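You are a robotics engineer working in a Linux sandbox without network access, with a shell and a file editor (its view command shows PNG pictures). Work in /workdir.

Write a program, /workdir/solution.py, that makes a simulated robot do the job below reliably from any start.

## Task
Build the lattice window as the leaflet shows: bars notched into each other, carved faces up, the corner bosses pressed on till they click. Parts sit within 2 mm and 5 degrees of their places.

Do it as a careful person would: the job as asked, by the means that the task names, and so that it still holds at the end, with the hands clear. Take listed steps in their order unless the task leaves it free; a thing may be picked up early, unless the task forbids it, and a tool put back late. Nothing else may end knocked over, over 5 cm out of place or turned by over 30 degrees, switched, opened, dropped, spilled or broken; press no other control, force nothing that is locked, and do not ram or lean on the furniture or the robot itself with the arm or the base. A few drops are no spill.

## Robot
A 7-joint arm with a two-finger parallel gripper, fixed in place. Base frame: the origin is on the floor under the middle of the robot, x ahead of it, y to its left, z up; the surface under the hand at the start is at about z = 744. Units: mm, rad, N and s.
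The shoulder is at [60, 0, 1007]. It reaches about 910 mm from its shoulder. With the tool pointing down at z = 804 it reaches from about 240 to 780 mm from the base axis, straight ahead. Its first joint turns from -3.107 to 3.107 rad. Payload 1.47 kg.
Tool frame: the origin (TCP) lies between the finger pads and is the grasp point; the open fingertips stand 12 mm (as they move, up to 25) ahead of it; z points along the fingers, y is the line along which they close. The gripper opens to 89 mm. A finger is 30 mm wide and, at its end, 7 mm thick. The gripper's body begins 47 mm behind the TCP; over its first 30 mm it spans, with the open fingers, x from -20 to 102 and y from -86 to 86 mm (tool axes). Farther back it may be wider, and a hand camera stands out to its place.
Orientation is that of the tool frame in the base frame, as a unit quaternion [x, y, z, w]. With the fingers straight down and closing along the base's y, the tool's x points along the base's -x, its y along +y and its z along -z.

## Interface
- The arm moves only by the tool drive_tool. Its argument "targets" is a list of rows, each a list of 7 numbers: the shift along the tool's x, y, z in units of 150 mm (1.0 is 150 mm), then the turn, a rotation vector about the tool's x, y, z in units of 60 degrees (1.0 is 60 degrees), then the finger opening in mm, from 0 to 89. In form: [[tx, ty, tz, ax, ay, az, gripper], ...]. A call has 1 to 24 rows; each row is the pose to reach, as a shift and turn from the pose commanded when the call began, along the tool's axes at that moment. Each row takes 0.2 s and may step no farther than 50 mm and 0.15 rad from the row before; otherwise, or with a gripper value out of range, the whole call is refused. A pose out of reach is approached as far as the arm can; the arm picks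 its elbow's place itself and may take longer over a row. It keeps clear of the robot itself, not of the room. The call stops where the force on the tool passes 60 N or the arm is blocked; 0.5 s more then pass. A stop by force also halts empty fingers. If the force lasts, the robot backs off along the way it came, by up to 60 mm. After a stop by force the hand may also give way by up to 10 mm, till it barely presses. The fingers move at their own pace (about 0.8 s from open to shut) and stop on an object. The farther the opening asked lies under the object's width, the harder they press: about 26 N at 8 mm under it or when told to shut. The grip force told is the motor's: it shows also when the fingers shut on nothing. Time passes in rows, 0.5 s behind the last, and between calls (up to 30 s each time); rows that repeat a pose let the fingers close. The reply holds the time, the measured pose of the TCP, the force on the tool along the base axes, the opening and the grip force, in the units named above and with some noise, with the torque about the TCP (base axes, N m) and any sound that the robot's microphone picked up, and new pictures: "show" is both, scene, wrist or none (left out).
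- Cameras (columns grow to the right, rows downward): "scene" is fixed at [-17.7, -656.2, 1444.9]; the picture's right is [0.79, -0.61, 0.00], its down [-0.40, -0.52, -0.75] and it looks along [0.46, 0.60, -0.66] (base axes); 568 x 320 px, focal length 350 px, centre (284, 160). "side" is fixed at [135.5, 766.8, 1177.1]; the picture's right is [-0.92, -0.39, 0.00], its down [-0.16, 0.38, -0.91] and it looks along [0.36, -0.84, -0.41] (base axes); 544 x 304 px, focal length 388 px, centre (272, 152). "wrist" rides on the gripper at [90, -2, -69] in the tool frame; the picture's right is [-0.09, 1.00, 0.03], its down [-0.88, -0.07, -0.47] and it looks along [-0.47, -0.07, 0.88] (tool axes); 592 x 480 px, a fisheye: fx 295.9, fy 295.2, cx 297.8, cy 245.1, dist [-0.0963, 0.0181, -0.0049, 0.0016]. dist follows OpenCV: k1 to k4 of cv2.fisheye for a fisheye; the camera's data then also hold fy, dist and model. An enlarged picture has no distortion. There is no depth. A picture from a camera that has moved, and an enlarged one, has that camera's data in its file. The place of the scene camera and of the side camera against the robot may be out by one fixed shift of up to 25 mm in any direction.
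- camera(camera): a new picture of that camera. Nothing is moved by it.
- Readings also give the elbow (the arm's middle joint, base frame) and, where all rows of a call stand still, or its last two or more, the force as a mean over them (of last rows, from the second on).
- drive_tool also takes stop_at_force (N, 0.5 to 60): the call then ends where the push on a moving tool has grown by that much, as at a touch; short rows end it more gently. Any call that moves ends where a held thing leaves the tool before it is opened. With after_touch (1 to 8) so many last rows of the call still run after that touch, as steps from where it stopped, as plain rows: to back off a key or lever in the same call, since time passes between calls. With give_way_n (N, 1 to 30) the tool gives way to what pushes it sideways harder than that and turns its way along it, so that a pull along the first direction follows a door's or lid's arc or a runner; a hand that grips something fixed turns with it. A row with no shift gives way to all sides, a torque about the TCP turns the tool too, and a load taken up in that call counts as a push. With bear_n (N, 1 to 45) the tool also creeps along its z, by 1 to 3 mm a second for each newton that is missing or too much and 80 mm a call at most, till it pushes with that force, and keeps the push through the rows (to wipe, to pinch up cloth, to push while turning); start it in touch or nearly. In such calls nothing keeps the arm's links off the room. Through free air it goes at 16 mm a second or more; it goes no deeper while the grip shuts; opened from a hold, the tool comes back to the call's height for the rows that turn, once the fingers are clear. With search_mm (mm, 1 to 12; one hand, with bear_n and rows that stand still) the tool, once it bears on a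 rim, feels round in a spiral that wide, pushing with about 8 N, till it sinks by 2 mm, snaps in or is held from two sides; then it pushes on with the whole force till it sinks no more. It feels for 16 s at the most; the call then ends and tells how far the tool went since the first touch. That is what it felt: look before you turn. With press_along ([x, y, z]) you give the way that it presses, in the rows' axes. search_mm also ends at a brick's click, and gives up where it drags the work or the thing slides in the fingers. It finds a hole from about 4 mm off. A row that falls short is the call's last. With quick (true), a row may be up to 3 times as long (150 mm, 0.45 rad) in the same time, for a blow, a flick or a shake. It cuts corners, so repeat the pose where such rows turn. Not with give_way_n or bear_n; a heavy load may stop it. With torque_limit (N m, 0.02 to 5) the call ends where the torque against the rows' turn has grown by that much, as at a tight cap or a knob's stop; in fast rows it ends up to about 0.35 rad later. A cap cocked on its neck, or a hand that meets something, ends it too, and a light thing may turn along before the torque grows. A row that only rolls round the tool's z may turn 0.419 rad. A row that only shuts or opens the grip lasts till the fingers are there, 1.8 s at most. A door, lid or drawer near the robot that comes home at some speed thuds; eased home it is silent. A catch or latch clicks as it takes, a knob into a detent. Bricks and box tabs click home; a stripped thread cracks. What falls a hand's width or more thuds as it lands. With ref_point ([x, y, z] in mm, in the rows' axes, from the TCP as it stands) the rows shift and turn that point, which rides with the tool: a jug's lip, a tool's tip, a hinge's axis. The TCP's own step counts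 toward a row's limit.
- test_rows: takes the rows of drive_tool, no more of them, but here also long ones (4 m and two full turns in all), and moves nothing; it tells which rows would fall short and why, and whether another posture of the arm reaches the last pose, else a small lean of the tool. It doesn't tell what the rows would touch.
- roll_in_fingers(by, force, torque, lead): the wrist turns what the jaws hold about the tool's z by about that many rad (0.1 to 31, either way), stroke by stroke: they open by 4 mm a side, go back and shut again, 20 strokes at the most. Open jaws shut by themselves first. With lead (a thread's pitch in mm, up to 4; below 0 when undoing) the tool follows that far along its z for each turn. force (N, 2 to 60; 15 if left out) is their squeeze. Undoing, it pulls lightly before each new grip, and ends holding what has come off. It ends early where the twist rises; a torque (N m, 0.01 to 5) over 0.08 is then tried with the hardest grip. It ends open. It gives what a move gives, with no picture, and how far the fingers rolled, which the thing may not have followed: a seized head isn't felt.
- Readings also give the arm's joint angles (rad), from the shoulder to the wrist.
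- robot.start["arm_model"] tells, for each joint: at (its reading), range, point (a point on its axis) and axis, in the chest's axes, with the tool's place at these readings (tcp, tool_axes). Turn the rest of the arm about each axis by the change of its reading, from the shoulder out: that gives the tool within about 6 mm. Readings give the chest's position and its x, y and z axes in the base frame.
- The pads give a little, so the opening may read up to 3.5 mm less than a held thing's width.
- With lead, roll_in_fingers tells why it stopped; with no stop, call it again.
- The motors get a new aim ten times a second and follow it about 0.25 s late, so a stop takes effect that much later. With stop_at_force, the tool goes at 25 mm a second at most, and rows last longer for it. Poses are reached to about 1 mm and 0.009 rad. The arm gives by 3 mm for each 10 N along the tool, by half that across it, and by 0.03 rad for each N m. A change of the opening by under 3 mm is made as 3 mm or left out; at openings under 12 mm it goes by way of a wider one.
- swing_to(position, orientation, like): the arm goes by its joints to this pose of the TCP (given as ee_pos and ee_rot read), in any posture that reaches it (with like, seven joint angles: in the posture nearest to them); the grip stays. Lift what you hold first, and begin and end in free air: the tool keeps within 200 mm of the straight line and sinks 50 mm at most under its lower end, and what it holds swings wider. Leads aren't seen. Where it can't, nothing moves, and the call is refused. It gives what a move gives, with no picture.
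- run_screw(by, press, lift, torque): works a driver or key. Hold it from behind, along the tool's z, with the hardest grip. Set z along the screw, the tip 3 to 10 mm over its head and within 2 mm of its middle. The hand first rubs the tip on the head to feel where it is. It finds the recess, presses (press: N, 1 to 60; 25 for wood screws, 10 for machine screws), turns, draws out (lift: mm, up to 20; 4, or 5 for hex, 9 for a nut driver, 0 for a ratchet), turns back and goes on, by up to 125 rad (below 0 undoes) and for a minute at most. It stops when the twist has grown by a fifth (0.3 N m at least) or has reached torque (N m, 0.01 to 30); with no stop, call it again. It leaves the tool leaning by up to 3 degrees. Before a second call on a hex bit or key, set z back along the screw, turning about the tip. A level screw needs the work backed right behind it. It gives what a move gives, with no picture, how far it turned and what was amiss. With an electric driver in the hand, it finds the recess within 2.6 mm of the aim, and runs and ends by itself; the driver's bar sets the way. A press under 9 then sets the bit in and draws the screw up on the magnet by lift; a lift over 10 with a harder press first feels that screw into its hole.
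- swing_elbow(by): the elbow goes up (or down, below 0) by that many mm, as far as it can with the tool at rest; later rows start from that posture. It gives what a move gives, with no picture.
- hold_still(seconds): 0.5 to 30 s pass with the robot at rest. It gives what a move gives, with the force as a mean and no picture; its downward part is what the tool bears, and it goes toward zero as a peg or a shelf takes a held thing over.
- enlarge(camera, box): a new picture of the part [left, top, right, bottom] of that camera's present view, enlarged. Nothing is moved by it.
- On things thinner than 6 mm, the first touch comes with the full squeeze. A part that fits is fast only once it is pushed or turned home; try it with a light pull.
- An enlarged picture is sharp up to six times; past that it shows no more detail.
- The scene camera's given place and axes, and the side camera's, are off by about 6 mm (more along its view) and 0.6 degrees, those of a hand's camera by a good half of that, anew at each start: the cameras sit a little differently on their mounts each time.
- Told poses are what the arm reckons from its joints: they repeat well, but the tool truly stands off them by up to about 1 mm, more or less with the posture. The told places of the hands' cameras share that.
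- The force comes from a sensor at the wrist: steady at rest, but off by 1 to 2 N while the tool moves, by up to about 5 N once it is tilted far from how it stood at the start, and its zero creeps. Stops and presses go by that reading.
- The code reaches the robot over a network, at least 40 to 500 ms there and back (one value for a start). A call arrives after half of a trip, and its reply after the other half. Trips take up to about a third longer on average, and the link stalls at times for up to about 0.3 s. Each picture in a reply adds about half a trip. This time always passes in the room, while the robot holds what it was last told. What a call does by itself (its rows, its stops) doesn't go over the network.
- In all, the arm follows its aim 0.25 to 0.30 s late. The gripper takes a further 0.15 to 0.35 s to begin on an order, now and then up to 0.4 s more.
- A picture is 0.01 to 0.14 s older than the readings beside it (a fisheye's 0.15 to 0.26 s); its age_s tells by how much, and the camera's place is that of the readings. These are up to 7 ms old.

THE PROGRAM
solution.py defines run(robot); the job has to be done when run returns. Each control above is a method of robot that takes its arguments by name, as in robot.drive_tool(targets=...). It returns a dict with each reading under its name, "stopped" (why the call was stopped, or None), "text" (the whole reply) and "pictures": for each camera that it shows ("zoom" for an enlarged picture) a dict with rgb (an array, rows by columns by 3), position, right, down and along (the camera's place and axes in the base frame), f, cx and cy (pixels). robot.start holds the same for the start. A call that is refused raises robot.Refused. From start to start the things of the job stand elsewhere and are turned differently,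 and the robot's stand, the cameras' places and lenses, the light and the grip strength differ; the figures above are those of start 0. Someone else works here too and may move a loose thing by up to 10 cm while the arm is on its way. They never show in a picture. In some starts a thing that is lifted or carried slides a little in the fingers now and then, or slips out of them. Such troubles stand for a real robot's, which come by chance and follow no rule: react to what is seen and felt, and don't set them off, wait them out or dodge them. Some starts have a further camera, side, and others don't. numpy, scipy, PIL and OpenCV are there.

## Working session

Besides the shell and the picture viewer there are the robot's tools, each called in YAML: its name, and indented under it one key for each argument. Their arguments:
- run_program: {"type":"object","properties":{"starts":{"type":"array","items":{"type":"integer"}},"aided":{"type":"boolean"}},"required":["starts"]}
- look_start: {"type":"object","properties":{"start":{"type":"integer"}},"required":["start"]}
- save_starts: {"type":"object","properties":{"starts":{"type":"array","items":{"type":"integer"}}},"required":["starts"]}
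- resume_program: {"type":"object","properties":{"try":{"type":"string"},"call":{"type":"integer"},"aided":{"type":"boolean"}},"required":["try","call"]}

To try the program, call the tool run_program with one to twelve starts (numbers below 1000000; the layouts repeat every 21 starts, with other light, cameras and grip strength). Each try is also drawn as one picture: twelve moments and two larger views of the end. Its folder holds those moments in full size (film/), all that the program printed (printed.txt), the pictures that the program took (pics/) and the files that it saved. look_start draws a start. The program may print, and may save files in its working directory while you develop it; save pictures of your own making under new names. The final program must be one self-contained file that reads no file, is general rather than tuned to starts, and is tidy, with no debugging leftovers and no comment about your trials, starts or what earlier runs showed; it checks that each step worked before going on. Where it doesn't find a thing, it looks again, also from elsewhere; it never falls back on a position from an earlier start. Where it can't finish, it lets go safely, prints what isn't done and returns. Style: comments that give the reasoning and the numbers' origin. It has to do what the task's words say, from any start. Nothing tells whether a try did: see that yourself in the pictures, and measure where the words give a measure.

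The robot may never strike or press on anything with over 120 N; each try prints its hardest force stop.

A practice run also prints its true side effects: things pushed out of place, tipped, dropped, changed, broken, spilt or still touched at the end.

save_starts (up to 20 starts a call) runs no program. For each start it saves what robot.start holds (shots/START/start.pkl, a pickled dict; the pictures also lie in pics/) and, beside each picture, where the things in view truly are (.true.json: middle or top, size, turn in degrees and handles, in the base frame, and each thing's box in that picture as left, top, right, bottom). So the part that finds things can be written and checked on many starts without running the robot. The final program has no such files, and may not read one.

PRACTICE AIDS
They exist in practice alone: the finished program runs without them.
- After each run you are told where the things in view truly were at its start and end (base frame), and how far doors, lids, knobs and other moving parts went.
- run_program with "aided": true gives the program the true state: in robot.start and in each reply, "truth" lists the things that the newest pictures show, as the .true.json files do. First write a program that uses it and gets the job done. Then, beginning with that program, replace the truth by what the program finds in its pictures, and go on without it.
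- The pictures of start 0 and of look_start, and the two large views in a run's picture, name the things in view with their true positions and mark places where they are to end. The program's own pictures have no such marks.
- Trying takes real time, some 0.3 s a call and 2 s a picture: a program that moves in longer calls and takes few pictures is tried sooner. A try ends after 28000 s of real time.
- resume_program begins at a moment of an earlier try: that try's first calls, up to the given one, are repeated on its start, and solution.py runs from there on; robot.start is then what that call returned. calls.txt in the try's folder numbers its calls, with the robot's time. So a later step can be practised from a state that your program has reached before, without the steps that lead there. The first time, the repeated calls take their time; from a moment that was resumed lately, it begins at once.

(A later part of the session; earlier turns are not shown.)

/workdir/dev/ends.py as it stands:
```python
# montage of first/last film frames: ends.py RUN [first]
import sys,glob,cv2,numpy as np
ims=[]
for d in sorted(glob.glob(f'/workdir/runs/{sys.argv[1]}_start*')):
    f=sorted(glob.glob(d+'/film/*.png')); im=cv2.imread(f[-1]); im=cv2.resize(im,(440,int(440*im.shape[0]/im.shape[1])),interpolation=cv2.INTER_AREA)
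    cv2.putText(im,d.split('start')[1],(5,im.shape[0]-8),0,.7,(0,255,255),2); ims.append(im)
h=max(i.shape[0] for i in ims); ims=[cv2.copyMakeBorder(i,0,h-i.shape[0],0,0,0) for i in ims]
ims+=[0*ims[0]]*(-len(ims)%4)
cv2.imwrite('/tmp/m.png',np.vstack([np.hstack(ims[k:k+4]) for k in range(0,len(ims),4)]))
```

```bash
cd /workdir && cat src/65_plan.py
```

```text
# ----------------------------------------------------------------------------
# Planning: where a piece belongs, how to take it and where to set it down
# ----------------------------------------------------------------------------

SQUARE_TURNS = [turn(*vector) for vector in Rotation.create_group("O").as_rotvec()]
ROUND_TURNS = [turn(z=angle) for angle in np.arange(12) * np.pi / 6]
RELEASE_GAP = 7  # mm by which the fingers open to let go; more would touch the neighbours
SHOVE = 27  # mm; an open finger needs a gap of 21
UPRIGHT, ON_END, ASTRAY = 0, 1, 2  # so many quarter turns from lying right


class Seat:
    """A piece's place on the frame.

    depth: how far over its place the piece starts to engage. drop: how far
    over it the piece has to be let go, as the fingers can't follow farther.
    """

    def __init__(self, kind, x, y, z, yaw, depth, drop=0.0):
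        self.kind, self.place, self.yaw = kind, np.array([x, y, z], float), yaw
        self.depth, self.drop = depth, drop
        self.piece = None

    def poses(self, frame):
        """The poses in which a piece sits right here."""
        pose = frame.pose @ shift(*self.place * frame.shape.scale) @ turn(z=self.yaw)
        return [pose @ spin for spin in ROUND_TURNS[::{BOSS: 1, CREST: 12}.get(self.kind, 6)]]

    def miss(self, piece, frame):
        """How far the piece's ends are, at worst, beside and over their places."""
        ends = [(side * piece.shape.size[0] / 2 * (self.kind != BOSS), 0, z)
                for side in (-1, 1) for z in (0, piece.shape.size[2] / 2)]
        misses = [carry(piece.pose, ends) - carry(pose, ends) for pose in self.poses(frame)]
        return min((np.linalg.norm(miss[:, :2], axis=1).max(), np.abs(miss[:, 2]).max())
                   for miss in misses)


def leaflet_seats():
    """The leaflet's steps 2 to 7, in its order; step 1 is the frame."""
    across, slot, pin = np.pi / 2, FRAME_TOP - SLOT_FLOOR, PIN_TOP - FRAME_TOP
    return ([Seat(DARK, 0, y, SLOT_FLOOR, 0, slot) for y in SLOTS]
            + [Seat(PALE, x, 0, SLOT_FLOOR, across, slot, drop=7.5) for x in SLOTS]
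            + [Seat(CREST, 0, CREST_Y, FRAME_TOP, 0, PEG_TOP - FRAME_TOP)]
            + [Seat(SIDE, x, 0, FRAME_TOP, across, pin) for x in (-PIN, PIN)]
            + [Seat(CROSS, 0, y, FRAME_TOP, 0, pin - 6) for y in (-PIN, PIN)]
            + [Seat(BOSS, x, y, MOULDING_TOP, 0, PIN_TOP - MOULDING_TOP)
               for x in (-PIN, PIN) for y in (-PIN, PIN)])


def attitude(shape, pose):
    """How a piece lies.

    Near the bench the hand can turn a piece over only about the line along which
    the fingers close. So a bar on its side is first stood on end and taken anew.
    """
    up = pose[2, :3]
    if up[2] > 0.71:
        return UPRIGHT
    return ON_END if (abs(up[0]) > 0.71 if shape.is_long else up[2] > -0.71) else ASTRAY


class Grasp:
    """A way to take a piece.

    facing: turns the piece's axes into ones with z up and y the line of closing.
    along, tips: where the middle of the fingertips is, off its middle and over its underside.
    """

    def __init__(self, shape, facing, along, tips, pitch, roll, spare):
        self.facing, self.roll = facing, roll
        lying = shape.resting(facing)
        points = carry(lying, shape.edges[:, :3] * shape.scale)
        _, self.width, height = np.ptp(carry(lying, shape.corners), axis=0)
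        self.opening = self.width / np.cos(roll) + 7 * abs(roll) + spare
        lowest = 16 * np.sin(abs(pitch)) + (self.opening / 2 + 8) * np.sin(abs(roll)) + 1
        tips = max(tips, lowest, height - 18)
        tool = (shift(along, 0, (height + tips) / 2) @ turn(x=roll) @ shift(z=(tips - height) / 2)
                @ turn(y=pitch) @ shift(z=tip_reach(self.width)) @ FINGERS_DOWN)
        self.held = inverse(tool) @ lying
        # How far the piece's two sides reach into the pads, which are 30 mm wide.
        x, _, z = carry(inverse(tool), points).T
        depth = np.minimum(tip_reach(self.width) - z, 15 - np.abs(x))
        self.bite = min(depth[side * points[:, 1] > self.width / 2 - 0.15].max()
                        for side in (-1, 1))


class Planner:
    """Chooses among grasps and spots. Costs are scaled so that 1 rad of lean counts as 1."""

    def __init__(self, scene):
        self.scene, self.arm = scene, scene.arm
        self.random = np.random.default_rng(0)
        self.whim = 0.0  # raised after setbacks, so that the same plan isn't tried over and over

    def crowding(self, tool, opening):
        return self.scene.surroundings.crowding(tool[None], opening)[0]

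    def strain(self, tool, opening):
        """What speaks against a pose: a twisted wrist, a stretched arm, tall things near."""
        arm, twist = self.arm, self.arm.polar(tool)[3]
        return (abs(twist) / 20 + 2 * arm.cramp(tool, twist)
                + max(15 - arm.spare_reach(tool), 0) / 25 + self.crowding(tool, opening))

    def facings(self, piece):
        """The turns that lay the piece as it lies now, with a width that the fingers span."""
        up = piece.pose[2, :3]
        if piece.kind == BOSS and abs(up[2]) > 0.71:
            return [spin @ turn(x=np.pi * (up[2] < 0)) for spin in ROUND_TURNS]
        rolled = turn(z=-np.arctan2(up[1], up[0]) * (piece.kind == BOSS))
        turns = sorted(SQUARE_TURNS @ rolled, key=lambda facing: -facing[2, :3] @ up)[:4]
        return [facing for facing in turns if np.abs(facing[1, :3]) @ piece.shape.size < 70
                and (piece.shape.is_long or abs(facing[1, 2]) < 0.5)]

    def best_grasp(self, piece, tips, pitches, rolls, purpose):
        """The cheapest grasp for which `purpose` gives a cost and an outcome, not None."""
        scene, arm, shape = self.scene, self.arm, piece.shape
        lying = shape.is_long and abs(piece.pose[2, 0]) < 0.71
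        alongs = np.arange(-88, 89, 8) * shape.scale if lying else (-10, -5, 0, 5, 10)
        options = [(abs(along) / 100 + abs(pitch) + 3 * abs(roll) + 0.3 * (spare < 8)
                    + self.whim * self.random.random(), facing, along, pitch, roll, spare)
                   for facing, along, pitch, roll, spare in itertools.product(
                       self.facings(piece), alongs, pitches, rolls, (12, 5))]
        best = np.inf, None, None
        for cost, facing, along, pitch, roll, spare in sorted(options, key=lambda one: one[0]):
            if cost >= best[0]:
                break
            grasp = Grasp(shape, facing, along, tips, pitch, roll, spare)
            tool = piece.pose @ inverse(grasp.held)
            if grasp.bite < 3.5 or not arm.suits(tool):
                continue
            cost += max(8 - grasp.bite, 0) / 10 + self.strain(tool, grasp.opening)
            if cost >= best[0] or not scene.fits(tool, grasp.opening, scene.others()):
                continue
            extra, outcome = purpose(grasp)
            if outcome is not None and cost + extra < best[0] and arm.can_reach(tool):
                best = cost + extra, grasp, outcome
                grasp.text = f"along {along:.0f} pitch {pitch:.2f} roll {roll:.2f} spare {spare} bite {grasp.bite:.1f} cost {best[0]:.2f} twist {arm.polar(tool)[3]:.1f}"  # DBG
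        return best[1:]

    def seating(self, seat, held, width, slack=0.0):
        """The cost and the pose of the best way to bring a piece, so held, to its seat."""
        scene, arm, frame = self.scene, self.arm, self.scene.frame
        options = []
        for pose in seat.poses(frame):
            tool = shift(z=seat.drop * frame.shape.scale + slack) @ pose @ inverse(held)
            # The camera should look along the lintel or the sill, not out over the bench.
            outlook = abs(carry(inverse(frame.pose) @ tool, (60, 0, 0))[0])
            options.append((outlook / 150 + self.strain(tool, width), pose, tool))
        for cost, pose, tool in sorted(options, key=lambda one: one[0]):
            if arm.suits(tool) and scene.fits(tool, width + RELEASE_GAP, [frame, *scene.built]):
                return cost, pose
        return np.inf, None

    def for_seat(self, piece, seat):
        """A square grasp with which the piece can go straight to the seat, or None."""
        def to_seat(grasp):
            # Within 10 mm of something tall, it is better drawn out with the hand aslant.
            if self.crowding(piece.pose @ inverse(grasp.held), grasp.opening) > 0.5:
                return np.inf, None
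            return self.seating(seat, grasp.held, grasp.width)

        if attitude(piece.shape, piece.pose) != UPRIGHT:
            return None
        return self.best_grasp(piece, (2.5 + seat.drop) * piece.shape.scale, [0], [0], to_seat)[0]

    def for_bench(self, piece):
        """A grasp, and the way to lay the piece down, that bring it nearer or turn it over."""
        shape, now = piece.shape, attitude(piece.shape, piece.pose)
        if now == UPRIGHT:
            return self.best_grasp(piece, 2, np.arange(-9, 10) * 0.1, np.arange(-10, 11) * 0.06,
                                   lambda grasp: (0, shape.resting(np.eye(4))))

        # A squat piece, which leaves the hand little room, drops the last 0.6 rad by itself.
        shorts = (0.3, 0.6) if now == ON_END and not shape.is_long else (0,)

        def quarter_turn(grasp):
            for short, side in itertools.product(shorts, (-1, 1)):
                rest = shape.resting(turn(y=side * (np.pi / 2 - short)) @ grasp.facing)
                tool = rest @ inverse(grasp.held)
                lean = np.arccos(-tool[2, 2])
                # If the fingertips land first, the piece has that far to go by itself.
                hand = hand_shape(round(grasp.opening), True)
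                fall = max(-carry(tool, hand.corners)[:, 2].min(), 0)
                # To stand a bar up, its length has to be in the camera's sight.
                unseen = shape.is_long and now == ASTRAY and grasp.held[0, 3] < 15
                if attitude(shape, rest) < now and fall < 7 and lean < 1.05:
                    return fall / 5 + unseen + 4 * max(lean - np.pi / 4, 0), rest
            return np.inf, None

        # Half of the turn is made before the grip, so that the arm stays well over the bench.
        return self.best_grasp(piece, 2, np.arange(-10, 11) * np.pi / 32, [0], quarter_turn)

    def for_shoving(self, piece):
        """How shut fingertips can part a hemmed-in piece from its neighbour, by pushing either.

        Returns what is to be pushed, the tool's pose next to it, and the level way.
        """
        scene, others = self.scene, self.scene.others(piece)
        neighbour = min(others, key=lambda other: other.gap(piece.skin).min())

        def room(yaw):
            points = np.vstack([piece.skin + SHOVE * share * turn(z=yaw)[:3, 0]
                                for share in (0.3, 0.6, 1)])
            gaps = np.min([scene.surroundings.room(points), scene.surroundings.from_edge(points),
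                           *(other.gap(points) for other in others)], axis=0)
            return np.minimum(gaps, 25).mean() + min(gaps.min(), 0)

        yaws = sorted(yaw_of(piece.pose) + np.arange(12) * np.pi / 6, key=room, reverse=True)
        sides = (piece, 1, scene.bench_z + 3), (neighbour, -1, piece.corners[:, 2].max() + 2)
        for yaw, (thing, sign, tips), aside, spin in itertools.product(
                yaws[:7], sides, (0, -6, 6, -12, 12), ROUND_TURNS[::3]):
            way = sign * SHOVE * turn(z=yaw)[:3, 0]
            tool = hand_pose(*piece.middle[:2] + way[:2] * (sign < 0), tips + tip_reach(0), yaw)
            tool = tool @ shift(y=aside) @ spin
            if scene.fits(tool, 0, [thing]):
                continue
            while not scene.fits(tool, 0, [thing]):
                tool = shift(*-way / 10) @ tool
            rest = [other for other in scene.others() if other is not thing]
            if all(self.arm.suits(end) and self.crowding(end, 0) < 1 and scene.fits(end, 0, rest)
                   for end in (tool, shift(*way) @ tool)):
                return thing, tool, way
        raise Setback("the fingers can't get at it")

    def free_spot(self, rest, seat):
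        """A pose on the bare bench for the load, from which it can be taken on."""
        scene, arm, load = self.scene, self.arm, self.scene.load
        ground, surroundings = Ground(scene.others(), scene.bench_z), scene.surroundings
        places = plan_points(MAP_LOW, MAP_HIGH, 20, scene.bench_z).reshape(-1, 3)
        radius = np.linalg.norm((places - arm.shoulder)[:, :2], axis=1)
        places = places[(radius > 330) & (radius < 660)]
        poses = np.array([turn(z=yaw) @ rest for yaw in np.arange(16) * np.pi / 8])[:, None]
        poses = (np.array([shift(*place) for place in places]) @ poses).reshape(-1, 4, 4)
        tools, points = poses @ inverse(load.pose), carry_each(poses, load.shape.skin[::5])
        turning = Rotation.from_matrix(tools[:, :3, :3] @ arm.pose[:3, :3].T).magnitude()
        twists = arm.polar(tools)[:, 3]
        spacing = np.minimum(ground.spacing(points), surroundings.room(points) - 15).min(1)
        spacing = np.minimum(spacing, surroundings.from_edge(points).min(1) - 30)
        cost = (np.maximum(45 - spacing, 0) ** 2 / 150
                + 10 * surroundings.crowding(tools, arm.opening + 16) + 4 * arm.cramp(tools, twists)
                + np.linalg.norm((tools - arm.pose)[:, :2, 3], axis=1) / 200 + turning / 2)
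        if attitude(load.shape, rest) != UPRIGHT:  # a leant hand needs reach to spare all round
            cost += np.maximum(arm.polar(tools)[:, 0] - 520, 0) / 50
        fallback = None
        for _ in range(60):
            best = cost.argmin()
            pose, tool = poses[best], tools[best]
            cost[(np.abs(tools - tool) < (0.01, 0.01, 0.01, 50)).all((1, 2))] = np.inf
            if (arm.suits(tool) and scene.fits(shift(z=8) @ tool, arm.opening + 16, scene.others())
                    and arm.can_reach(tool)):
                piece = Piece(load.kind, load.shape, pose)
                piece.pose = piece.laid_flat(scene.bench_z)
                if (self.for_seat(piece, seat) if attitude(load.shape, pose) == UPRIGHT
                        else self.for_bench(piece)[0]):
                    return pose
                fallback = pose if fallback is None else fallback
        if fallback is None:
            raise Setback("there is no free spot on the bench")
        return fallback
```

```bash
cd /workdir && cat src/70_build.py
```

```text
# ----------------------------------------------------------------------------
# Building
# ----------------------------------------------------------------------------

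MAX_MOVES = 20  # for one seat: fetching, turning over and fresh tries, all told
SEATED = 1.6  # mm; the task allows 2, and the pictures measure to some 0.4


@contextlib.contextmanager
def reported(step):
    """For a step after whose failure the work can still go on."""
    try:
        yield
    except Setback as setback:
        print(f"{step}: {setback}")


class Builder:
    """Takes the pieces to their seats one by one."""

    def __init__(self, robot):
        self.arm = Arm(robot)
        self.scene = Scene(self.arm)
        self.planner = Planner(self.scene)
        self.seats = leaflet_seats()
        self.width = 0.0  # of the load, between the pads
        self.last_seen = None  # where the piece being worked on was last known to be

    def open_seats(self):
        return [seat for seat in self.seats if seat.piece is None]

    def build(self):
        scene = self.scene
        scene.find_frame()
        scene.touch_bench()
        scene.survey()
        print("missing", scene.missing(), len(scene.loose))  # DBG
        while self.open_seats():
            self.fill([seat for seat in self.open_seats()
                       if seat.kind == self.open_seats()[0].kind])

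    def fill(self, seats):
        """Fills one of these seats, which all belong to the same step of the leaflet."""
        self.planner.whim = 0.0
        for _ in range(MAX_MOVES):
            piece = self.choose(seats[0].kind)
            seat = min(seats, key=lambda seat: seat.miss(piece, self.scene.frame))
            try:
                self.advance(piece, seat)
            except Setback as setback:
                print(f"{piece.kind}: {setback}")
                piece.setbacks += 1
                self.planner.whim += 0.1
                with reported("looking afresh"):
                    self.recover(seat)
            if seat.piece:
                return
        raise Setback(f"a {seats[0].kind} wouldn't go in")

    def choose(self, kind):
        """The next piece: one that lies on top of something, else the nearest to the frame."""
        scene = self.scene
        places = list(self.arm.from_polar([(*spot, 0, 0, 0, 0) for spot in SURVEY])[:, :3, 3])
        if self.last_seen is not None:
            places.sort(key=lambda place: np.linalg.norm((place - self.last_seen)[:2]))
        for twist, place in itertools.product((0.1, -1.5), places):
            pieces = [piece for piece in scene.loose if piece.kind == kind]
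            if pieces:
                return min(pieces, key=lambda piece: 100 * piece.setbacks - 30 * piece.middle[2]
                           + np.linalg.norm(piece.middle - scene.frame.middle))
            scene.search(place, twist)
        raise Setback(f"no {kind} is to be found on the bench")

    def advance(self, piece, seat):
        """Takes the piece once: to its seat if it can go there, else to a better lie."""
        scene, planner = self.scene, self.planner
        self.last_seen = piece.middle
        scene.unwind()
        if seat.miss(piece, scene.frame)[0] < SEATED and self.finish(piece, seat):
            return
        grasp, rest = planner.for_seat(piece, seat), None
        # If the piece is hemmed in, a neighbour is laid aside, or else the two are pushed apart.
        for chosen in [piece] + [other for other in scene.loose
                                 if other is not piece and other.gap(piece.skin).min() < 20]:
            if grasp is None:
                grasp, rest = planner.for_bench(chosen)
            if grasp:
                break
        else:
            self.shove(*planner.for_shoving(piece))
            raise Setback("it lay hemmed in, and room had to be made")
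        piece = chosen
        print("PICK", piece.kind, piece.middle, "att", attitude(piece.shape, piece.pose), "seat" if rest is None else "bench", grasp.text, "t", self.arm.reply["t"])  # DBG
        self.pick(piece, grasp)
        if rest is not None:
            self.put_down(rest)
        elif not self.finish(self.insert(seat), seat):
            raise Setback("it doesn't sit in its place")

    def recover(self, seat):
        """Frees the hand, then looks afresh at the frame and round where the trouble was."""
        scene, arm = self.scene, self.arm
        if self.still_holds():
            up = (arm.pose @ scene.load.pose)[2, :3]
            facing = max(SQUARE_TURNS, key=lambda facing: facing[2, :3] @ up)
            with reported("setting it down"):
                self.put_down(scene.load.shape.resting(facing), wary=True)
        self.let_go()
        scene.refind_frame()
        for twist in (0.9, -1.3, 2.2):
            scene.search(self.last_seen, twist)
            if seat.kind not in scene.missing():
                break

    def still_holds(self):
        """Checks the load by the opening, since fingers that lose it shut farther."""
        if self.scene.load:
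            self.arm.rest()
            self.last_seen = carry(self.arm.pose, self.scene.load.middle)
            if self.arm.opening < self.width - 5:
                self.scene.load = None
        return self.scene.load is not None

    def let_go(self):
        """Lowers any load straight down until it rests, opens the fingers and lifts them clear."""
        arm = self.arm
        with contextlib.suppress(Setback):
            if self.still_holds():
                arm.feel(at_height(arm.aim, self.scene.bench_z + 15), 3, pace=3)
        self.scene.load = None
        arm.set_grip(max(arm.grip, arm.opening + RELEASE_GAP))
        arm.drive(arm.line(arm.aim, arm.aim @ shift(z=-50), 20))

    def shove(self, thing, tool, way):
        """Pushes a thing over the bench with shut fingertips."""
        arm, scene = self.arm, self.scene
        scene.go(shift(z=40) @ tool)
        arm.set_grip(0)
        if not arm.feel(tool, 3, pace=4):
            arm.feel(shift(*way) @ tool, 10, pace=4)
            pose = shift(*(arm.pose - tool)[:2, 3]) @ thing.pose
            if thing is scene.frame:
                scene.move_frame(pose)
            thing.pose = pose
        print("  drag", thing.kind, way, offset(tool, arm.pose), arm.force)  # DBG
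        arm.move(shift(*-way / 10) @ arm.aim)
        arm.move(shift(z=40) @ arm.aim)

    def pick(self, piece, grasp):
        arm, scene = self.arm, self.scene
        arm.grip = grasp.opening
        planned, tool = piece.middle, piece.pose @ inverse(grasp.held)
        # It is looked at as a whole, and again at the last moment: someone may move it.
        for pose in (scene.vantage(planned, tool, 150 + 0.5 * piece.shape.size[0]),
                     tool @ shift(z=-35)):
            scene.go(pose)
            if not scene.confirm(piece) or np.linalg.norm(piece.middle - planned) > 6:
                raise Setback("it is no longer where it lay")
        tool = piece.pose @ inverse(grasp.held)
        arm.move(tool @ shift(z=-25))
        arm.feel(tool, 5, pace=4)
        if offset(arm.pose, tool)[2] > 2 or arm.is_off(tool):
            raise Setback("the fingers didn't get down round it")
        arm.set_grip(grasp.width - 10)  # the firmest grip comes at 8 mm under the width
        print("  grip", arm.opening, round(grasp.width, 1), arm.force, offset(tool, arm.pose) * MM)  # DBG
        if not -3.6 < arm.opening - grasp.width < 2 + 15 * abs(grasp.roll):
            arm.set_grip(grasp.opening)
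            raise Setback(f"the fingers didn't close on its width of {grasp.width:.0f} mm")
        # The pads bring the piece to their middle and square it up, though not always fully.
        held, guesses = inverse(arm.pose) @ piece.pose, []
        squaring = np.cross(held[:3, :3] @ grasp.facing[1, :3], (0, -1, 0))
        for share in np.linspace(1, 0, 1 + int(abs(grasp.roll) / 0.07)):
            piece.pose = turn_about((0, 0, tip_reach(grasp.width) - 4), share * squaring) @ held
            guesses.append(shift(y=-share * piece.middle[1]) @ piece.pose)
        scene.loose.remove(piece)
        scene.load, self.width = Piece(piece.kind, piece.shape, guesses[0]), grasp.width
        try:
            self.check_load(guesses[1:])
        except Setback:
            if scene.load:  # it is left lying, since its ends might reach anywhere
                self.release(RELEASE_GAP)
            raise

    def check_load(self, other_guesses=()):
        """Measures how the load sits in the fingers. Returns how far (mm) it has slid."""
        if not self.still_holds():
            raise Setback("it has slipped out of the fingers")
        arm, load = self.arm, self.scene.load
        shape, before = load.shape, load.corners
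        shown = np.vstack([load.skin[load.skin[:, 0] > -30], (0, 0, 25)])
        view = arm.view(carry(arm.pose, around(shown, 12)))
        pose, score = best_of(held_fit(shape, held, view) for held in (load.pose, *other_guesses))
        print("  load", offset(load.pose, inverse(view.tool) @ pose) * MM, round(score, 2))  # DBG
        record("load", score, [view], [Piece(load.kind, shape, pose)], [], view.tool @ load.pose)  # DBG
        if score < STILL_THERE:
            raise Setback("it doesn't sit in the fingers as it should")
        load.pose = inverse(view.tool) @ pose
        return np.linalg.norm(load.corners - before, axis=1).max()

    def release(self, gap):
        """Opens the fingers and draws them off. Returns the piece, loose again."""
        arm, scene = self.arm, self.scene
        piece, scene.load = scene.load, None
        piece.pose = arm.pose @ piece.pose
        scene.loose.append(piece)
        self.last_seen = piece.middle
        arm.set_grip(self.width + gap)
        arm.move(arm.aim @ shift(z=-35), pace=10)
        return piece

    def put_down(self, rest, wary=False):
        arm, scene = self.arm, self.scene
        arm.move(shift(z=25) @ arm.aim)
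        seat = next(seat for seat in self.open_seats() if seat.kind == scene.load.kind)
        pose = self.planner.free_spot(rest, seat)
        scene.go(shift(z=50 if wary else 22) @ pose @ inverse(scene.load.pose), wary)
        self.check_load()
        tool = pose @ inverse(scene.load.pose)
        arm.move(shift(z=14) @ tool)
        if not arm.feel(shift(z=-8) @ tool, 3):
            raise Setback("the bench isn't to be felt under it")
        print("  put", pose[:3, 3], offset(tool, arm.pose) * MM, arm.joints)  # DBG
        piece = self.release(16)
        piece.pose = piece.laid_flat(scene.bench_z)

    def insert(self, seat):
        """Brings the load into its seat and lets go. Returns the piece."""
        arm, scene, load = self.arm, self.scene, self.scene.load
        depth = seat.depth * load.shape.scale

        def goal():
            pose = self.planner.seating(seat, load.pose, self.width - 2, slack=3)[1]
            if pose is None or load.pose[2, 2] > -np.cos(0.12):
                raise Setback("as it sits in the fingers, the hand has no room at the seat")
            return pose @ inverse(load.pose)

        scene.go(shift(z=depth + 12) @ goal())
        for _ in range(3):
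            # One camera can't tell just where a small piece has slid to: it is taken anew.
            if self.check_load() > 2 and not load.shape.is_long:
                raise Setback("it has slid in the fingers")
            view = arm.view(carry(arm.pose, [(-15, -80, 40), (-15, 80, 40), (120, 0, 40)]))
            scene.track_frame(view)
            tool = goal()
            ends = carry(load.pose, [(side * load.shape.size[0] / 2, 0, 0) for side in (-1, 1)])
            arm.home_in(shift(z=depth + 2) @ tool, ends, 0.3)
            if self.lower(seat, tool[2, 3]) < depth - 3:
                return self.release(RELEASE_GAP)
            arm.move(at_height(arm.aim, tool[2, 3] + depth + 12), pace=5)
        raise Setback("it catches on the way into its seat")

    def lower(self, seat, floor):
        """Feels down to the tool height `floor`. Returns how far over its seat the load stays."""
        arm, scene, load = self.arm, self.scene, self.scene.load
        clicks, enough = arm.clicks, seat.drop * load.shape.scale + 3
        # The widest rub is the seat's play and the aim's error together.
        for force, radius in ((3, 0.7), (5, 1.2), (6, 1.7), (8, 0)):
            arm.feel(at_height(arm.aim, floor - 2), force)
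            over = arm.pose[2, 3] - floor
            print("   left", round(over, 1), arm.force)  # DBG
            if over < enough or not radius:
                self.check_load()  # an end that is caught makes it swing in the fingers
                over = seat.miss(Piece(load.kind, load.shape, arm.pose @ load.pose), scene.frame)[1]
                print("   over", round(over, 1))  # DBG
            if over < enough or arm.clicks > clicks or not radius:
                return over
            arm.rub(at_height(arm.aim, arm.pose[2, 3] - 1.2), radius)  # that much give is 4 N

    def finish(self, piece, seat):
        """Checks a piece that lies in its seat and presses it home. Returns whether it sits."""
        arm, scene = self.arm, self.scene
        beside, over = self.inspect(piece, seat)
        if piece.kind == BOSS and beside < 2 * SEATED and over < seat.depth:
            # Every boss clicks once, be it while it is put on or under this press.
            clicks = 1 + sum(other.kind == BOSS for other in scene.built)
            over = self.press(piece, seat, 0,
                              lambda push: push > (12 if arm.clicks >= clicks else 52))
            if arm.clicks < clicks:
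                return False
            piece.pose, beside = seat.poses(scene.frame)[0], 0  # it clicks only on its pin
        for _ in range(2):
            if piece.kind != BOSS and beside < SEATED <= over < seat.depth - 2:
                slope = piece.pose[2, 0] * (piece.pose[:3, 0] @ seat.poses(scene.frame)[0][:3, 0])
                self.press(piece, seat, np.clip(20 * slope, -0.37, 0.37), lambda push: push > 8)
                beside, over = self.inspect(piece, seat)
        if max(beside, over) < SEATED:
            scene.loose.remove(piece)
            scene.built.append(piece)
            seat.piece = piece
        return seat.piece is piece

    def over_seat(self, piece, seat, along=0.0):
        """The tool pose with shut fingertips on the seated piece, `along` lengths off centre."""
        length, _, height = piece.shape.size
        held = inverse(shift(z=height + tip_reach(0)) @ FINGERS_DOWN)
        pose = self.planner.seating(seat, held, 0, slack=20)[1]
        if pose is None:
            raise Setback("the hand can't get over the seat")
        aside = along * length * seat.poses(self.scene.frame)[0][:3, 0]
        return shift(*aside) @ pose @ inverse(held)

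    def inspect(self, piece, seat):
        """Measures from two sides how far the piece is beside and over its seat."""
        arm, scene, shape = self.arm, self.scene, piece.shape
        tool, views = self.over_seat(piece, seat), []
        for back, up in ((5, 45), (75, 75)):
            scene.go(tool @ shift(-back, 0, -up))
            views.append(arm.view(around(piece.middle, 70 + shape.size[0] / 4)))
            seen = scene.frame.pose
            scene.track_frame(views[-1])
        views[0].align(seen, scene.frame.pose)
        piece.pose = min(seat.poses(scene.frame),
                         key=lambda pose: np.linalg.norm(offset(pose, piece.pose)[3:]))
        first = piece.pose  # DBG
        slope = (0.12, 0.008) if shape.is_long else None
        steps = steps_grid((3, 1), (3, 1), (10, 0.8), None, slope, None) + (0, 0, 8.8, 0, 0, 0)
        freedom = (2, 2, 3, 0.01, 0.03 if shape.is_long else 0.01, 0.02)
        blockers = scene.blockers(piece)
        piece.pose, piece.score = best_of(
            [fit(shape, piece.pose, views, freedom, 1.5, blockers),
             best_fit(shape, piece.pose, views, steps, 0.9, freedom, blockers)])
        print("  inspect", np.array(seat.miss(piece, scene.frame)), offset(seat.poses(scene.frame)[0], piece.pose)[:3], round(piece.score, 2))  # DBG
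        record("inspect", piece.score, views, [piece], blockers, first)  # DBG
        if piece.score < STILL_THERE:
            scene.loose.remove(piece)
            raise Setback("it isn't to be seen at its seat")
        return seat.miss(piece, scene.frame)

    def press(self, piece, seat, along, enough):
        """Presses on the piece with shut fingers, harder and harder until `enough`(N) holds.

        Returns how far over its place it was then felt to be.
        """
        arm, scene = self.arm, self.scene
        top = self.over_seat(piece, seat, along)
        scene.go(shift(z=30) @ top)
        arm.set_grip(0)
        idle = arm.force
        arm.move(shift(z=seat.depth + 3) @ top)
        arm.feel(shift(z=-4) @ top, 3)
        touch, spot = arm.aim, arm.pose[:2, 3]
        print("   touch", round(arm.pose[2, 3] - top[2, 3], 2))  # DBG
        for _ in range(30):
            push = arm.force - idle
            if enough(push[2]) or arm.pose[2, 3] < top[2, 3] - 5:
                break
            # The arm bends sideways under the load, which would drag the frame along.
            aside = 0.7 * (spot - arm.pose[:2, 3]) + 0.12 * push[:2]
            arm.drive([shift(*aside, -1.6) @ arm.aim])
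        if piece.kind != BOSS:  # a shoulder that rests on its neighbour's edge has to slip past it
            arm.rub(arm.aim, 1.5)
        print("   pressed", round(arm.pose[2, 3] - top[2, 3], 2), arm.force - idle, arm.pose[:2, 3] - spot)  # DBG
        over = arm.pose[2, 3] - top[2, 3]
        arm.drive(arm.line(arm.aim, touch, 5) + arm.line(touch, shift(z=30) @ top, 10))
        return over


def run(robot):
    """Builds the window; however that ends, the hand is left open and clear."""
    builder = Builder(robot)
    try:
        builder.build()
    except (Setback, robot.Refused) as trouble:
        print(f"Stopped: {trouble}")
    with contextlib.suppress(Setback, robot.Refused):
        builder.let_go()
    left = collections.Counter(seat.kind for seat in builder.open_seats())
    if left:
        print("Not in place:", ", ".join(f"{count} x {kind}" for kind, count in left.items()))
    else:
        print("The lattice window is built.")
```

```bash
cd /workdir && mv final_033_backup.txt dev/final_033.txt; python3 dev/ends.py 033; ls runs/033_start72 runs/033_start72/pics | head -30; cat runs/033_start72/printed.txt | head -40
```

```text
runs/033_start72:
calls.txt
film
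film.png
pics
printed.txt
solution.py

runs/033_start72/pics:
000_scene.json
000_scene.png
000_side.json
000_side.png
000_wrist.json
000_wrist.png
001_wrist.json
001_wrist.png
006_zoom.json
006_zoom.png
010_zoom.json
010_zoom.png
014_zoom.json
014_zoom.png
018_zoom.json
018_zoom.png
022_zoom.json
022_zoom.png
026_zoom.json
026_zoom.png
030_zoom.json
dark bar: it is no longer where it lay
dark bar: the fingers didn't close on its width of 10 mm
dark bar: the fingers didn't close on its width of 10 mm
dark bar: the fingers didn't close on its width of 10 mm
dark bar: the fingers can't get at it
dark bar: the fingers can't get at it
dark bar: the fingers can't get at it
dark bar: the fingers can't get at it
dark bar: the fingers can't get at it
dark bar: the fingers can't get at it
dark bar: the fingers can't get at it
dark bar: the fingers can't get at it
dark bar: the fingers can't get at it
dark bar: the fingers can't get at it
dark bar: the fingers can't get at it
dark bar: the fingers can't get at it
dark bar: the fingers can't get at it
dark bar: the fingers can't get at it
dark bar: the fingers can't get at it
dark bar: the fingers can't get at it
dark bar: the fingers can't get at it
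dark bar: the fingers can't get at it
Stopped: a dark bar wouldn't go in
Not in place: 1 x dark bar, 4 x pale bar, 1 x crest, 2 x side moulding, 2 x cross moulding, 4 x boss
```

View /tmp/m.png

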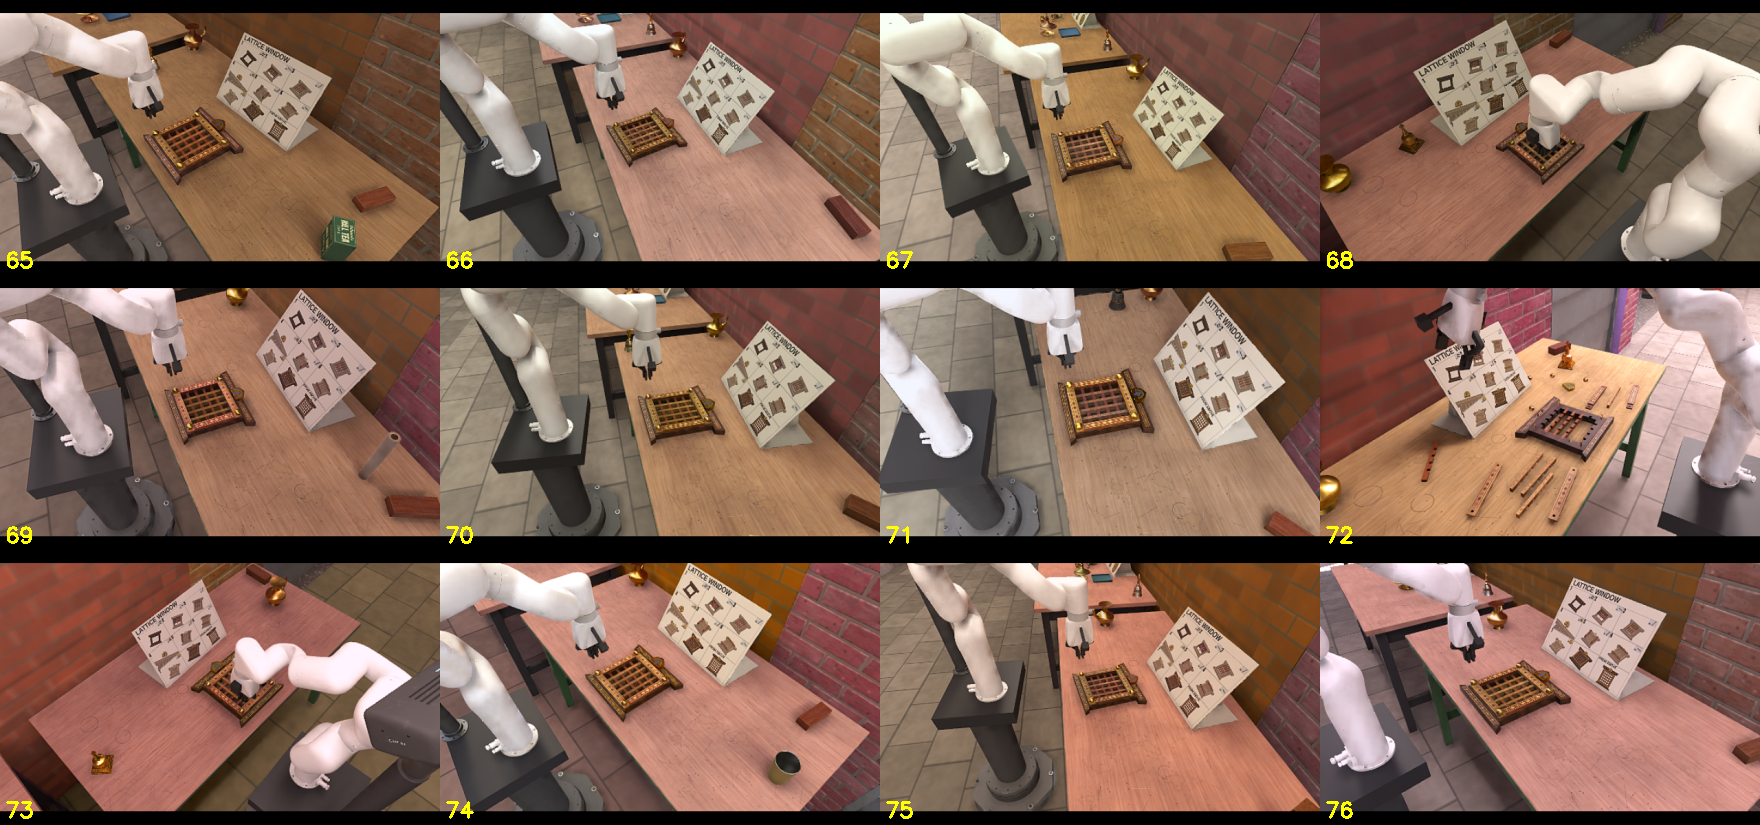

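```bash
cd /workdir && wc -l runs/033_start72/calls.txt; head -5 runs/033_start72/calls.txt | cut -c1-300; cat src/40_arm.py
```

```text
546 runs/033_start72/calls.txt
1 0.2 s camera
2 6.3 s drive_tool
3 8.1 s drive_tool
4 9.4 s hold_still
5 9.7 s enlarge


# ----------------------------------------------------------------------------
# The arm
# ----------------------------------------------------------------------------

FULL_OPEN = 89.0
FINGERS_DOWN = turn(x=np.pi)  # with the tool's x, the camera's side, along the base's x
ROW_UNITS = np.r_[[150.0] * 3, [np.pi / 3] * 3]
MAX_ROWS = 24
ROW_TURN = 0.13  # rad; a row may turn by 0.15
MAX_TWIST = 2.5  # rad; the last joint ends at 3.05, and the elbow's place takes up the rest


class Setback(Exception):
    """A step didn't work out; the text says what was seen or felt."""


def hand_pose(x, y, z, yaw, lean=(0.0, 0.0)):
    """Fingers down and the camera toward `yaw`, then leant by a level rotation vector."""
    return shift(x, y, z) @ turn(*lean) @ turn(z=yaw) @ FINGERS_DOWN


def lean_of(up):
    """The level rotation vector that takes the vertical into this direction."""
    return unit(up[..., 1::-1] * (-1, 1)) * np.arccos(np.clip(up[..., 2:], -1, 1))


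def at_height(pose, z):
    return shift(z=z - pose[2, 3]) @ pose


def leg_rows(corners, pace):
    """How many rows each leg between polar corners (see Arm.polar) takes."""
    out, swing, up, twist, *lean = np.moveaxis(np.diff(corners, axis=-2), -1, 0)
    radius = np.maximum(corners[..., 1:, 0], corners[..., :-1, 0])
    angle = np.maximum(abs(swing + twist), abs(twist)) + np.hypot(*lean)
    return np.maximum(np.linalg.norm([out, swing * radius, up], axis=0) / pace, angle / ROW_TURN)


class Arm:
    """The robot's controls, with poses in the base frame."""

    def __init__(self, robot):
        self.robot = robot
        self.clicks = 0
        self.read(robot.start)
        self.aim = self.pose.copy()  # the commanded pose, from which rows count
        self.grip = FULL_OPEN
        self.at_rest = True
        model = robot.start["arm_model"]
        joints = np.array(model["point"], float)
        self.shoulder = joints[0] + robot.start["chest position"]
        self.upper_arm, self.forearm = np.linalg.norm(np.diff(joints[[0, 3, 5]], axis=0), axis=1)
        self.forearm_kink = np.arccos(abs(unit(joints[5] - joints[3]) @ model["axis"][4]))
        hand = np.array(model["tcp"]) - joints[5]
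        self.hand_length = abs(hand @ model["axis"][6])
        self.hand_offset = np.sqrt(hand @ hand - self.hand_length ** 2)
        self.lens = robot.camera(camera="wrist")["pictures"]["wrist"]
        self.told_mount = inverse(self.pose) @ told_pose(self.lens)
        self.mount = self.told_mount  # until it has been calibrated

    def read(self, reply):
        self.pose = shift(*reply["ee_pos"])
        self.pose[:3, :3] = Rotation.from_quat(reply["ee_rot"]).as_matrix()
        self.force = np.array(reply["wrist_force"], float)
        self.opening = reply["opening"]
        self.joints = np.array(reply["joint angles"], float)
        self.clicks += any(word in str(reply.get("heard")) for word in ("snap", "click"))
        if reply.get("heard"): print("   heard", reply["heard"], self.force)  # DBG
        self.reply = reply  # DBG
        return reply["stopped"]

    def bearing(self, point):
        return np.arctan2(point[1] - self.shoulder[1], point[0] - self.shoulder[0])

    def polar(self, poses):
        """Radius and bearing from the shoulder, height, the wrist's twist, and the lean."""
        x, y, _ = (poses[..., :3, 3] - self.shoulder).T
        side, up = poses[..., :3, 0], -poses[..., :3, 2]
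        unleant = (side - up * side[..., 2:] / (1 + up[..., 2:])).T
        bearing = np.arctan2(y, x)
        twist = wrap(np.arctan2(unleant[1], unleant[0]) - bearing)
        return np.array([np.hypot(x, y), bearing, poses[..., 2, 3], twist, *lean_of(up).T]).T

    def from_polar(self, rows):
        """The poses for rows of those six numbers."""
        radius, bearing, z, twist, *lean = np.array(rows, float).T
        poses = np.tile(np.eye(4), (len(z), 1, 1))
        yaws = Rotation.from_rotvec(np.outer(bearing + twist, (0, 0, 1))).as_matrix()
        poses[:, :3, :3] = Rotation.from_rotvec(np.column_stack([*lean, 0 * z])).as_matrix() @ yaws
        poses[:, :3, 3] = np.column_stack([radius * np.cos(bearing), radius * np.sin(bearing), z])
        return shift(*self.shoulder[:2]) @ poses @ FINGERS_DOWN

    def polar_aim(self):
        """The aim in those terms; near a half turn, the last joint tells which way round."""
        now = self.polar(self.aim)
        now[3] = wrap(now[3] + self.joints[6] / 3) - self.joints[6] / 3
        return now

    def wrist(self, poses):
        """Where the wrist is for these poses, as seen from the shoulder."""
        fingers = poses[..., :3, 2]
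        behind = poses[..., :3, 3] - self.hand_length * fingers - self.shoulder
        return behind - self.hand_offset * unit(np.cross(np.cross(fingers, behind), fingers))

    def spare_reach(self, poses):
        """How much farther (mm) the wrist could stretch than these poses need."""
        return self.upper_arm + self.forearm - np.linalg.norm(self.wrist(poses), axis=-1)

    def cramp(self, poses, twists):
        """How near (0: not at all, 1: too near) the joints come to trouble.

        A hand leant out as far as the forearm's line makes the forearm spin to its
        end stop; a hand leant sideways adds to the last joint's turn; and with the
        wrist some 130 mm from the shoulder, the folded arm jams against itself.
        """
        wrist, fingers = self.wrist(poses), poses[..., :3, 2]
        span = np.linalg.norm(wrist, axis=-1, keepdims=True)
        cosine = (span ** 2 + self.forearm ** 2 - self.upper_arm ** 2) / (2 * span * self.forearm)
        dip = np.arccos(np.clip(cosine, -1, 1)) + self.forearm_kink  # with the elbow uppermost
        left = unit(np.cross((0, 0, 1), wrist))
        forearm = (np.cos(dip) * wrist + np.sin(dip) * np.cross(left, wrist)) / span
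        hinge = np.cross(forearm, fingers)
        last = np.arctan2((hinge * poses[..., :3, 0]).sum(-1), -(hinge * poses[..., :3, 1]).sum(-1))
        bend = (hinge * left).sum(-1) + np.abs((fingers * left).sum(-1)) / 2
        return (np.clip(0.1 - bend, 0, 0.4) * 2
                + np.maximum(200 - np.linalg.norm(wrist[..., :2], axis=-1), 0) / 70
                + np.maximum(np.abs(twists + wrap(last - twists, np.pi)) - MAX_TWIST, 0) / 0.3)

    def suits(self, pose):
        """Whether the pose is in reach, clear of the robot and off the wrist's end stops."""
        twist = self.polar(pose)[3]
        return self.spare_reach(pose) > 5 and abs(twist) < MAX_TWIST and self.cramp(pose, twist) < 1

    def rows(self, poses):
        return [[*map(float, offset(self.aim, pose) / ROW_UNITS), float(self.grip)]
                for pose in poses]

    def can_reach(self, goal):
        """Asks the robot itself, for the way from here."""
        way = self.arc([self.polar_aim(), self.polar(goal)], 40)[::-1]
        rows = self.rows(way[::len(way) // 12 + 1][::-1])
        return "fall short" not in self.robot.test_rows(targets=rows)["text"]

    def miss(self, pose):
        """How far (mm) the hand, taken as 100 mm long, stands off a pose."""
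        return np.linalg.norm(offset(pose, self.pose) * (1, 1, 1, 100, 100, 100))

    def is_off(self, pose):
        """Whether the tool stands off a pose, with no push to bend the arm that far."""
        push = np.linalg.norm(self.force)
        return push < 8 and self.miss(pose) > 3 + 0.7 * push

    def drive(self, poses, **options):
        """One row for each pose. Returns whether a touch that was asked for ended the move."""
        self.at_rest, shortfalls = False, 0
        while poses and shortfalls < 8:
            some, poses = poses[:MAX_ROWS], poses[MAX_ROWS:]
            stopped = self.read(self.robot.drive_tool(targets=self.rows(some), **options))
            if stopped and "as was asked" in stopped:  # the aim then stays on the rows' line
                way = unit((some[-1] - self.aim)[:3, 3])
                self.aim = shift(*way * (way @ (self.pose - some[-1])[:3, 3])) @ some[-1]
                return True
            if stopped:
                self.aim = self.pose.copy()
                raise Setback(stopped)
            if self.is_off(some[-1]):
                # A row that falls short ends the call, so the way is taken up again behind it.
                print("   SHORT", offset(some[-1], self.pose) * MM, self.joints, self.force)  # DBG
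                self.aim, shortfalls = self.pose.copy(), shortfalls + 1
                poses = (some + poses)[np.argmin([self.miss(pose) for pose in some]) + 1:]
                poses = poses and self.line(self.aim, poses[:3][-1], 40) + poses[3:]
            else:  # in free air it stands at its aim, so the readings keep the reckoning true
                trust = 0.25 if np.linalg.norm(self.force) < 2 else 0
                self.aim = nudged(some[-1], trust * offset(some[-1], self.pose))
        return False

    def line(self, start, goal, pace):
        """Poses along a straight way, `pace` mm apart at most."""
        way = offset(start, goal)
        count = int(max(np.linalg.norm(way[:3]) / pace, np.linalg.norm(way[3:]) / ROW_TURN)) + 1
        return [nudged(start, way * (k + 1) / count) for k in range(count)]

    def arc(self, corners, pace):
        """Poses round the shoulder, through these polar corners.

        In polar terms the wrist always turns the way that avoids its end stop.
        """
        marks = np.r_[0, np.cumsum(leg_rows(np.array(corners), pace) + 1e-6)]
        at = np.linspace(0, marks[-1], int(marks[-1]) + 2)[1:]
        return list(self.from_polar(np.column_stack([np.interp(at, marks, part)
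                                                     for part in np.transpose(corners)])))

    def move(self, goal, pace=20.0):
        for _ in range(2):
            self.drive(self.line(self.aim, goal, pace))
            if not self.is_off(goal):
                return
        raise Setback("the arm can't get there")

    def feel(self, goal, force, pace=1.5):
        """Moves toward the goal until the push has grown by `force` N. Returns whether it did."""
        return self.drive(self.line(self.aim, goal, pace), stop_at_force=force)

    def rub(self, middle, radius):
        """Circles level round a pose, so that what bears on a rim finds its way in."""
        self.drive([shift(radius * np.cos(angle), radius * np.sin(angle)) @ middle
                    for angle in np.linspace(0, 3 * np.pi, 16)] + [middle])

    def fly(self, goal, height):
        """Goes up to `height` at least, across, and down to the goal."""
        corners = np.repeat([self.polar_aim(), self.polar(goal)], 2, axis=0)
        corners[1:3, 2] = np.maximum(corners[1:3, 2], height)
        self.drive(self.arc(corners, 35))

    def raise_elbow(self):
        """Keeps the elbow, which sags to the side over many moves, well over the bench."""
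        if abs(self.joints[2]) > 0.6:
            before = self.joints, self.pose, self.reply["elbow"]  # DBG
            with contextlib.suppress(self.robot.Refused):
                self.read(self.robot.swing_elbow(by=200))
                self.at_rest = False
            print("   elbow", before[0][:3], self.joints[:3], before[2], self.reply["elbow"], offset(before[1], self.pose)[:3], self.reply["stopped"])  # DBG

    def is_wound(self, elbow_limit):
        """Whether the elbow has wandered that far (rad) to the side, or the forearm has spun."""
        return abs(self.joints[2]) > elbow_limit or abs(self.joints[4]) > 2

    def swing(self, goal):
        """Goes by the joints, into the usual posture. The hand swings wide on the way."""
        _, bearing, _, twist = self.polar(goal)[:4]
        like = [float(angle) for angle in (bearing, 0, 0, 1.8, 0, 1.2, -twist)]
        print("straighten", self.joints)  # DBG
        with contextlib.suppress(self.robot.Refused):
            self.read(self.robot.swing_to(
                position=goal[:3, 3].tolist(), like=like,
                orientation=Rotation.from_matrix(goal[:3, :3]).as_quat().tolist()))
            self.aim, self.at_rest = self.pose.copy(), False
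        print("  ->", self.joints)  # DBG

    def straighten(self):
        """Brings back the usual posture, if the hand is high enough to swing freely."""
        if self.is_wound(0.9) and self.pose[2, 3] > self.shoulder[2]:
            self.swing(self.pose)

    def home_in(self, goal, points, tolerance):
        """Moves until the readings put these points of the tool at the goal, level-wise.

        The joints are commanded in steps worth some 0.7 mm at the tool, but read
        finely. So the aim is varied until their steps happen to add up right.
        """
        target = goal
        for attempt in range(8):
            self.drive(self.line(self.aim, target, 6) + [target])
            miss = carry(self.pose, points) - carry(goal, points)
            worst = max(np.abs(miss[:, :2]).max(), np.abs(miss[:, 2]).max() / 3)
            if worst < tolerance * (1 + attempt / 8) or np.linalg.norm(self.force) > 8:
                break
            target = nudged(goal, 0.5 * offset(goal, self.aim) + 0.6 * offset(self.pose, goal))
        print("   home", attempt, round(worst, 2))  # DBG
        if self.is_off(goal):
            raise Setback("the arm can't get there")

        self.grip = float(np.clip(opening, 0, FULL_OPEN))
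        self.drive([self.aim] * 3)

    def rest(self):
        """Lets the arm settle, so that a picture, which is older, agrees with the readings."""
        if not self.at_rest:
            self.read(self.robot.hold_still(seconds=0.5))
            self.at_rest = True

    def fisheye_pixels(self, flat):
        """Where directions (x / z, y / z in the camera's axes) fall in the plain picture."""
        lens = self.lens
        angle = np.arctan(np.linalg.norm(flat, axis=-1, keepdims=True))
        bent = angle * np.polyval([*lens["dist"][::-1], 1], angle ** 2)
        return (lens["cx"], lens["cy"]) + unit(flat) * bent * (lens["f"], lens["fy"])

    def view(self, points):
        """An enlarged picture that takes in these points, as far as the lens allows."""
        self.rest()
        local = carry(inverse(self.pose @ self.mount), points)
        flat = np.clip(local[:, :2] / np.maximum(local[:, 2:], 1), -1.05, 1.05)
        # No more than six times, and than 5 px a mm, which is as fine as the shapes are known.
        half = max(np.ptp(flat, axis=0).max() / 2, 0.17, 60 / max(local[:, 2].mean(), 60))
        middle = (flat.min(0) + flat.max(0)) / 2
        # A box is filled up to a square, so a flat one through the middle is enough.
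        (left, v0), (right, v1) = self.fisheye_pixels(middle + [(-half, 0), (half, 0)])
        rows, columns = self.lens["rgb"].shape[:2]
        row = np.clip((v0 + v1) / 2, 13, rows - 13)
        box = [int(v) for v in (max(left, 0), row - 12, min(right + 1, columns), row + 12)]
        picture = self.robot.enlarge(camera="wrist", box=box)["pictures"]["zoom"]
        return View(picture, told_pose(picture) @ inverse(self.told_mount), self.mount,
                    self.opening)
```

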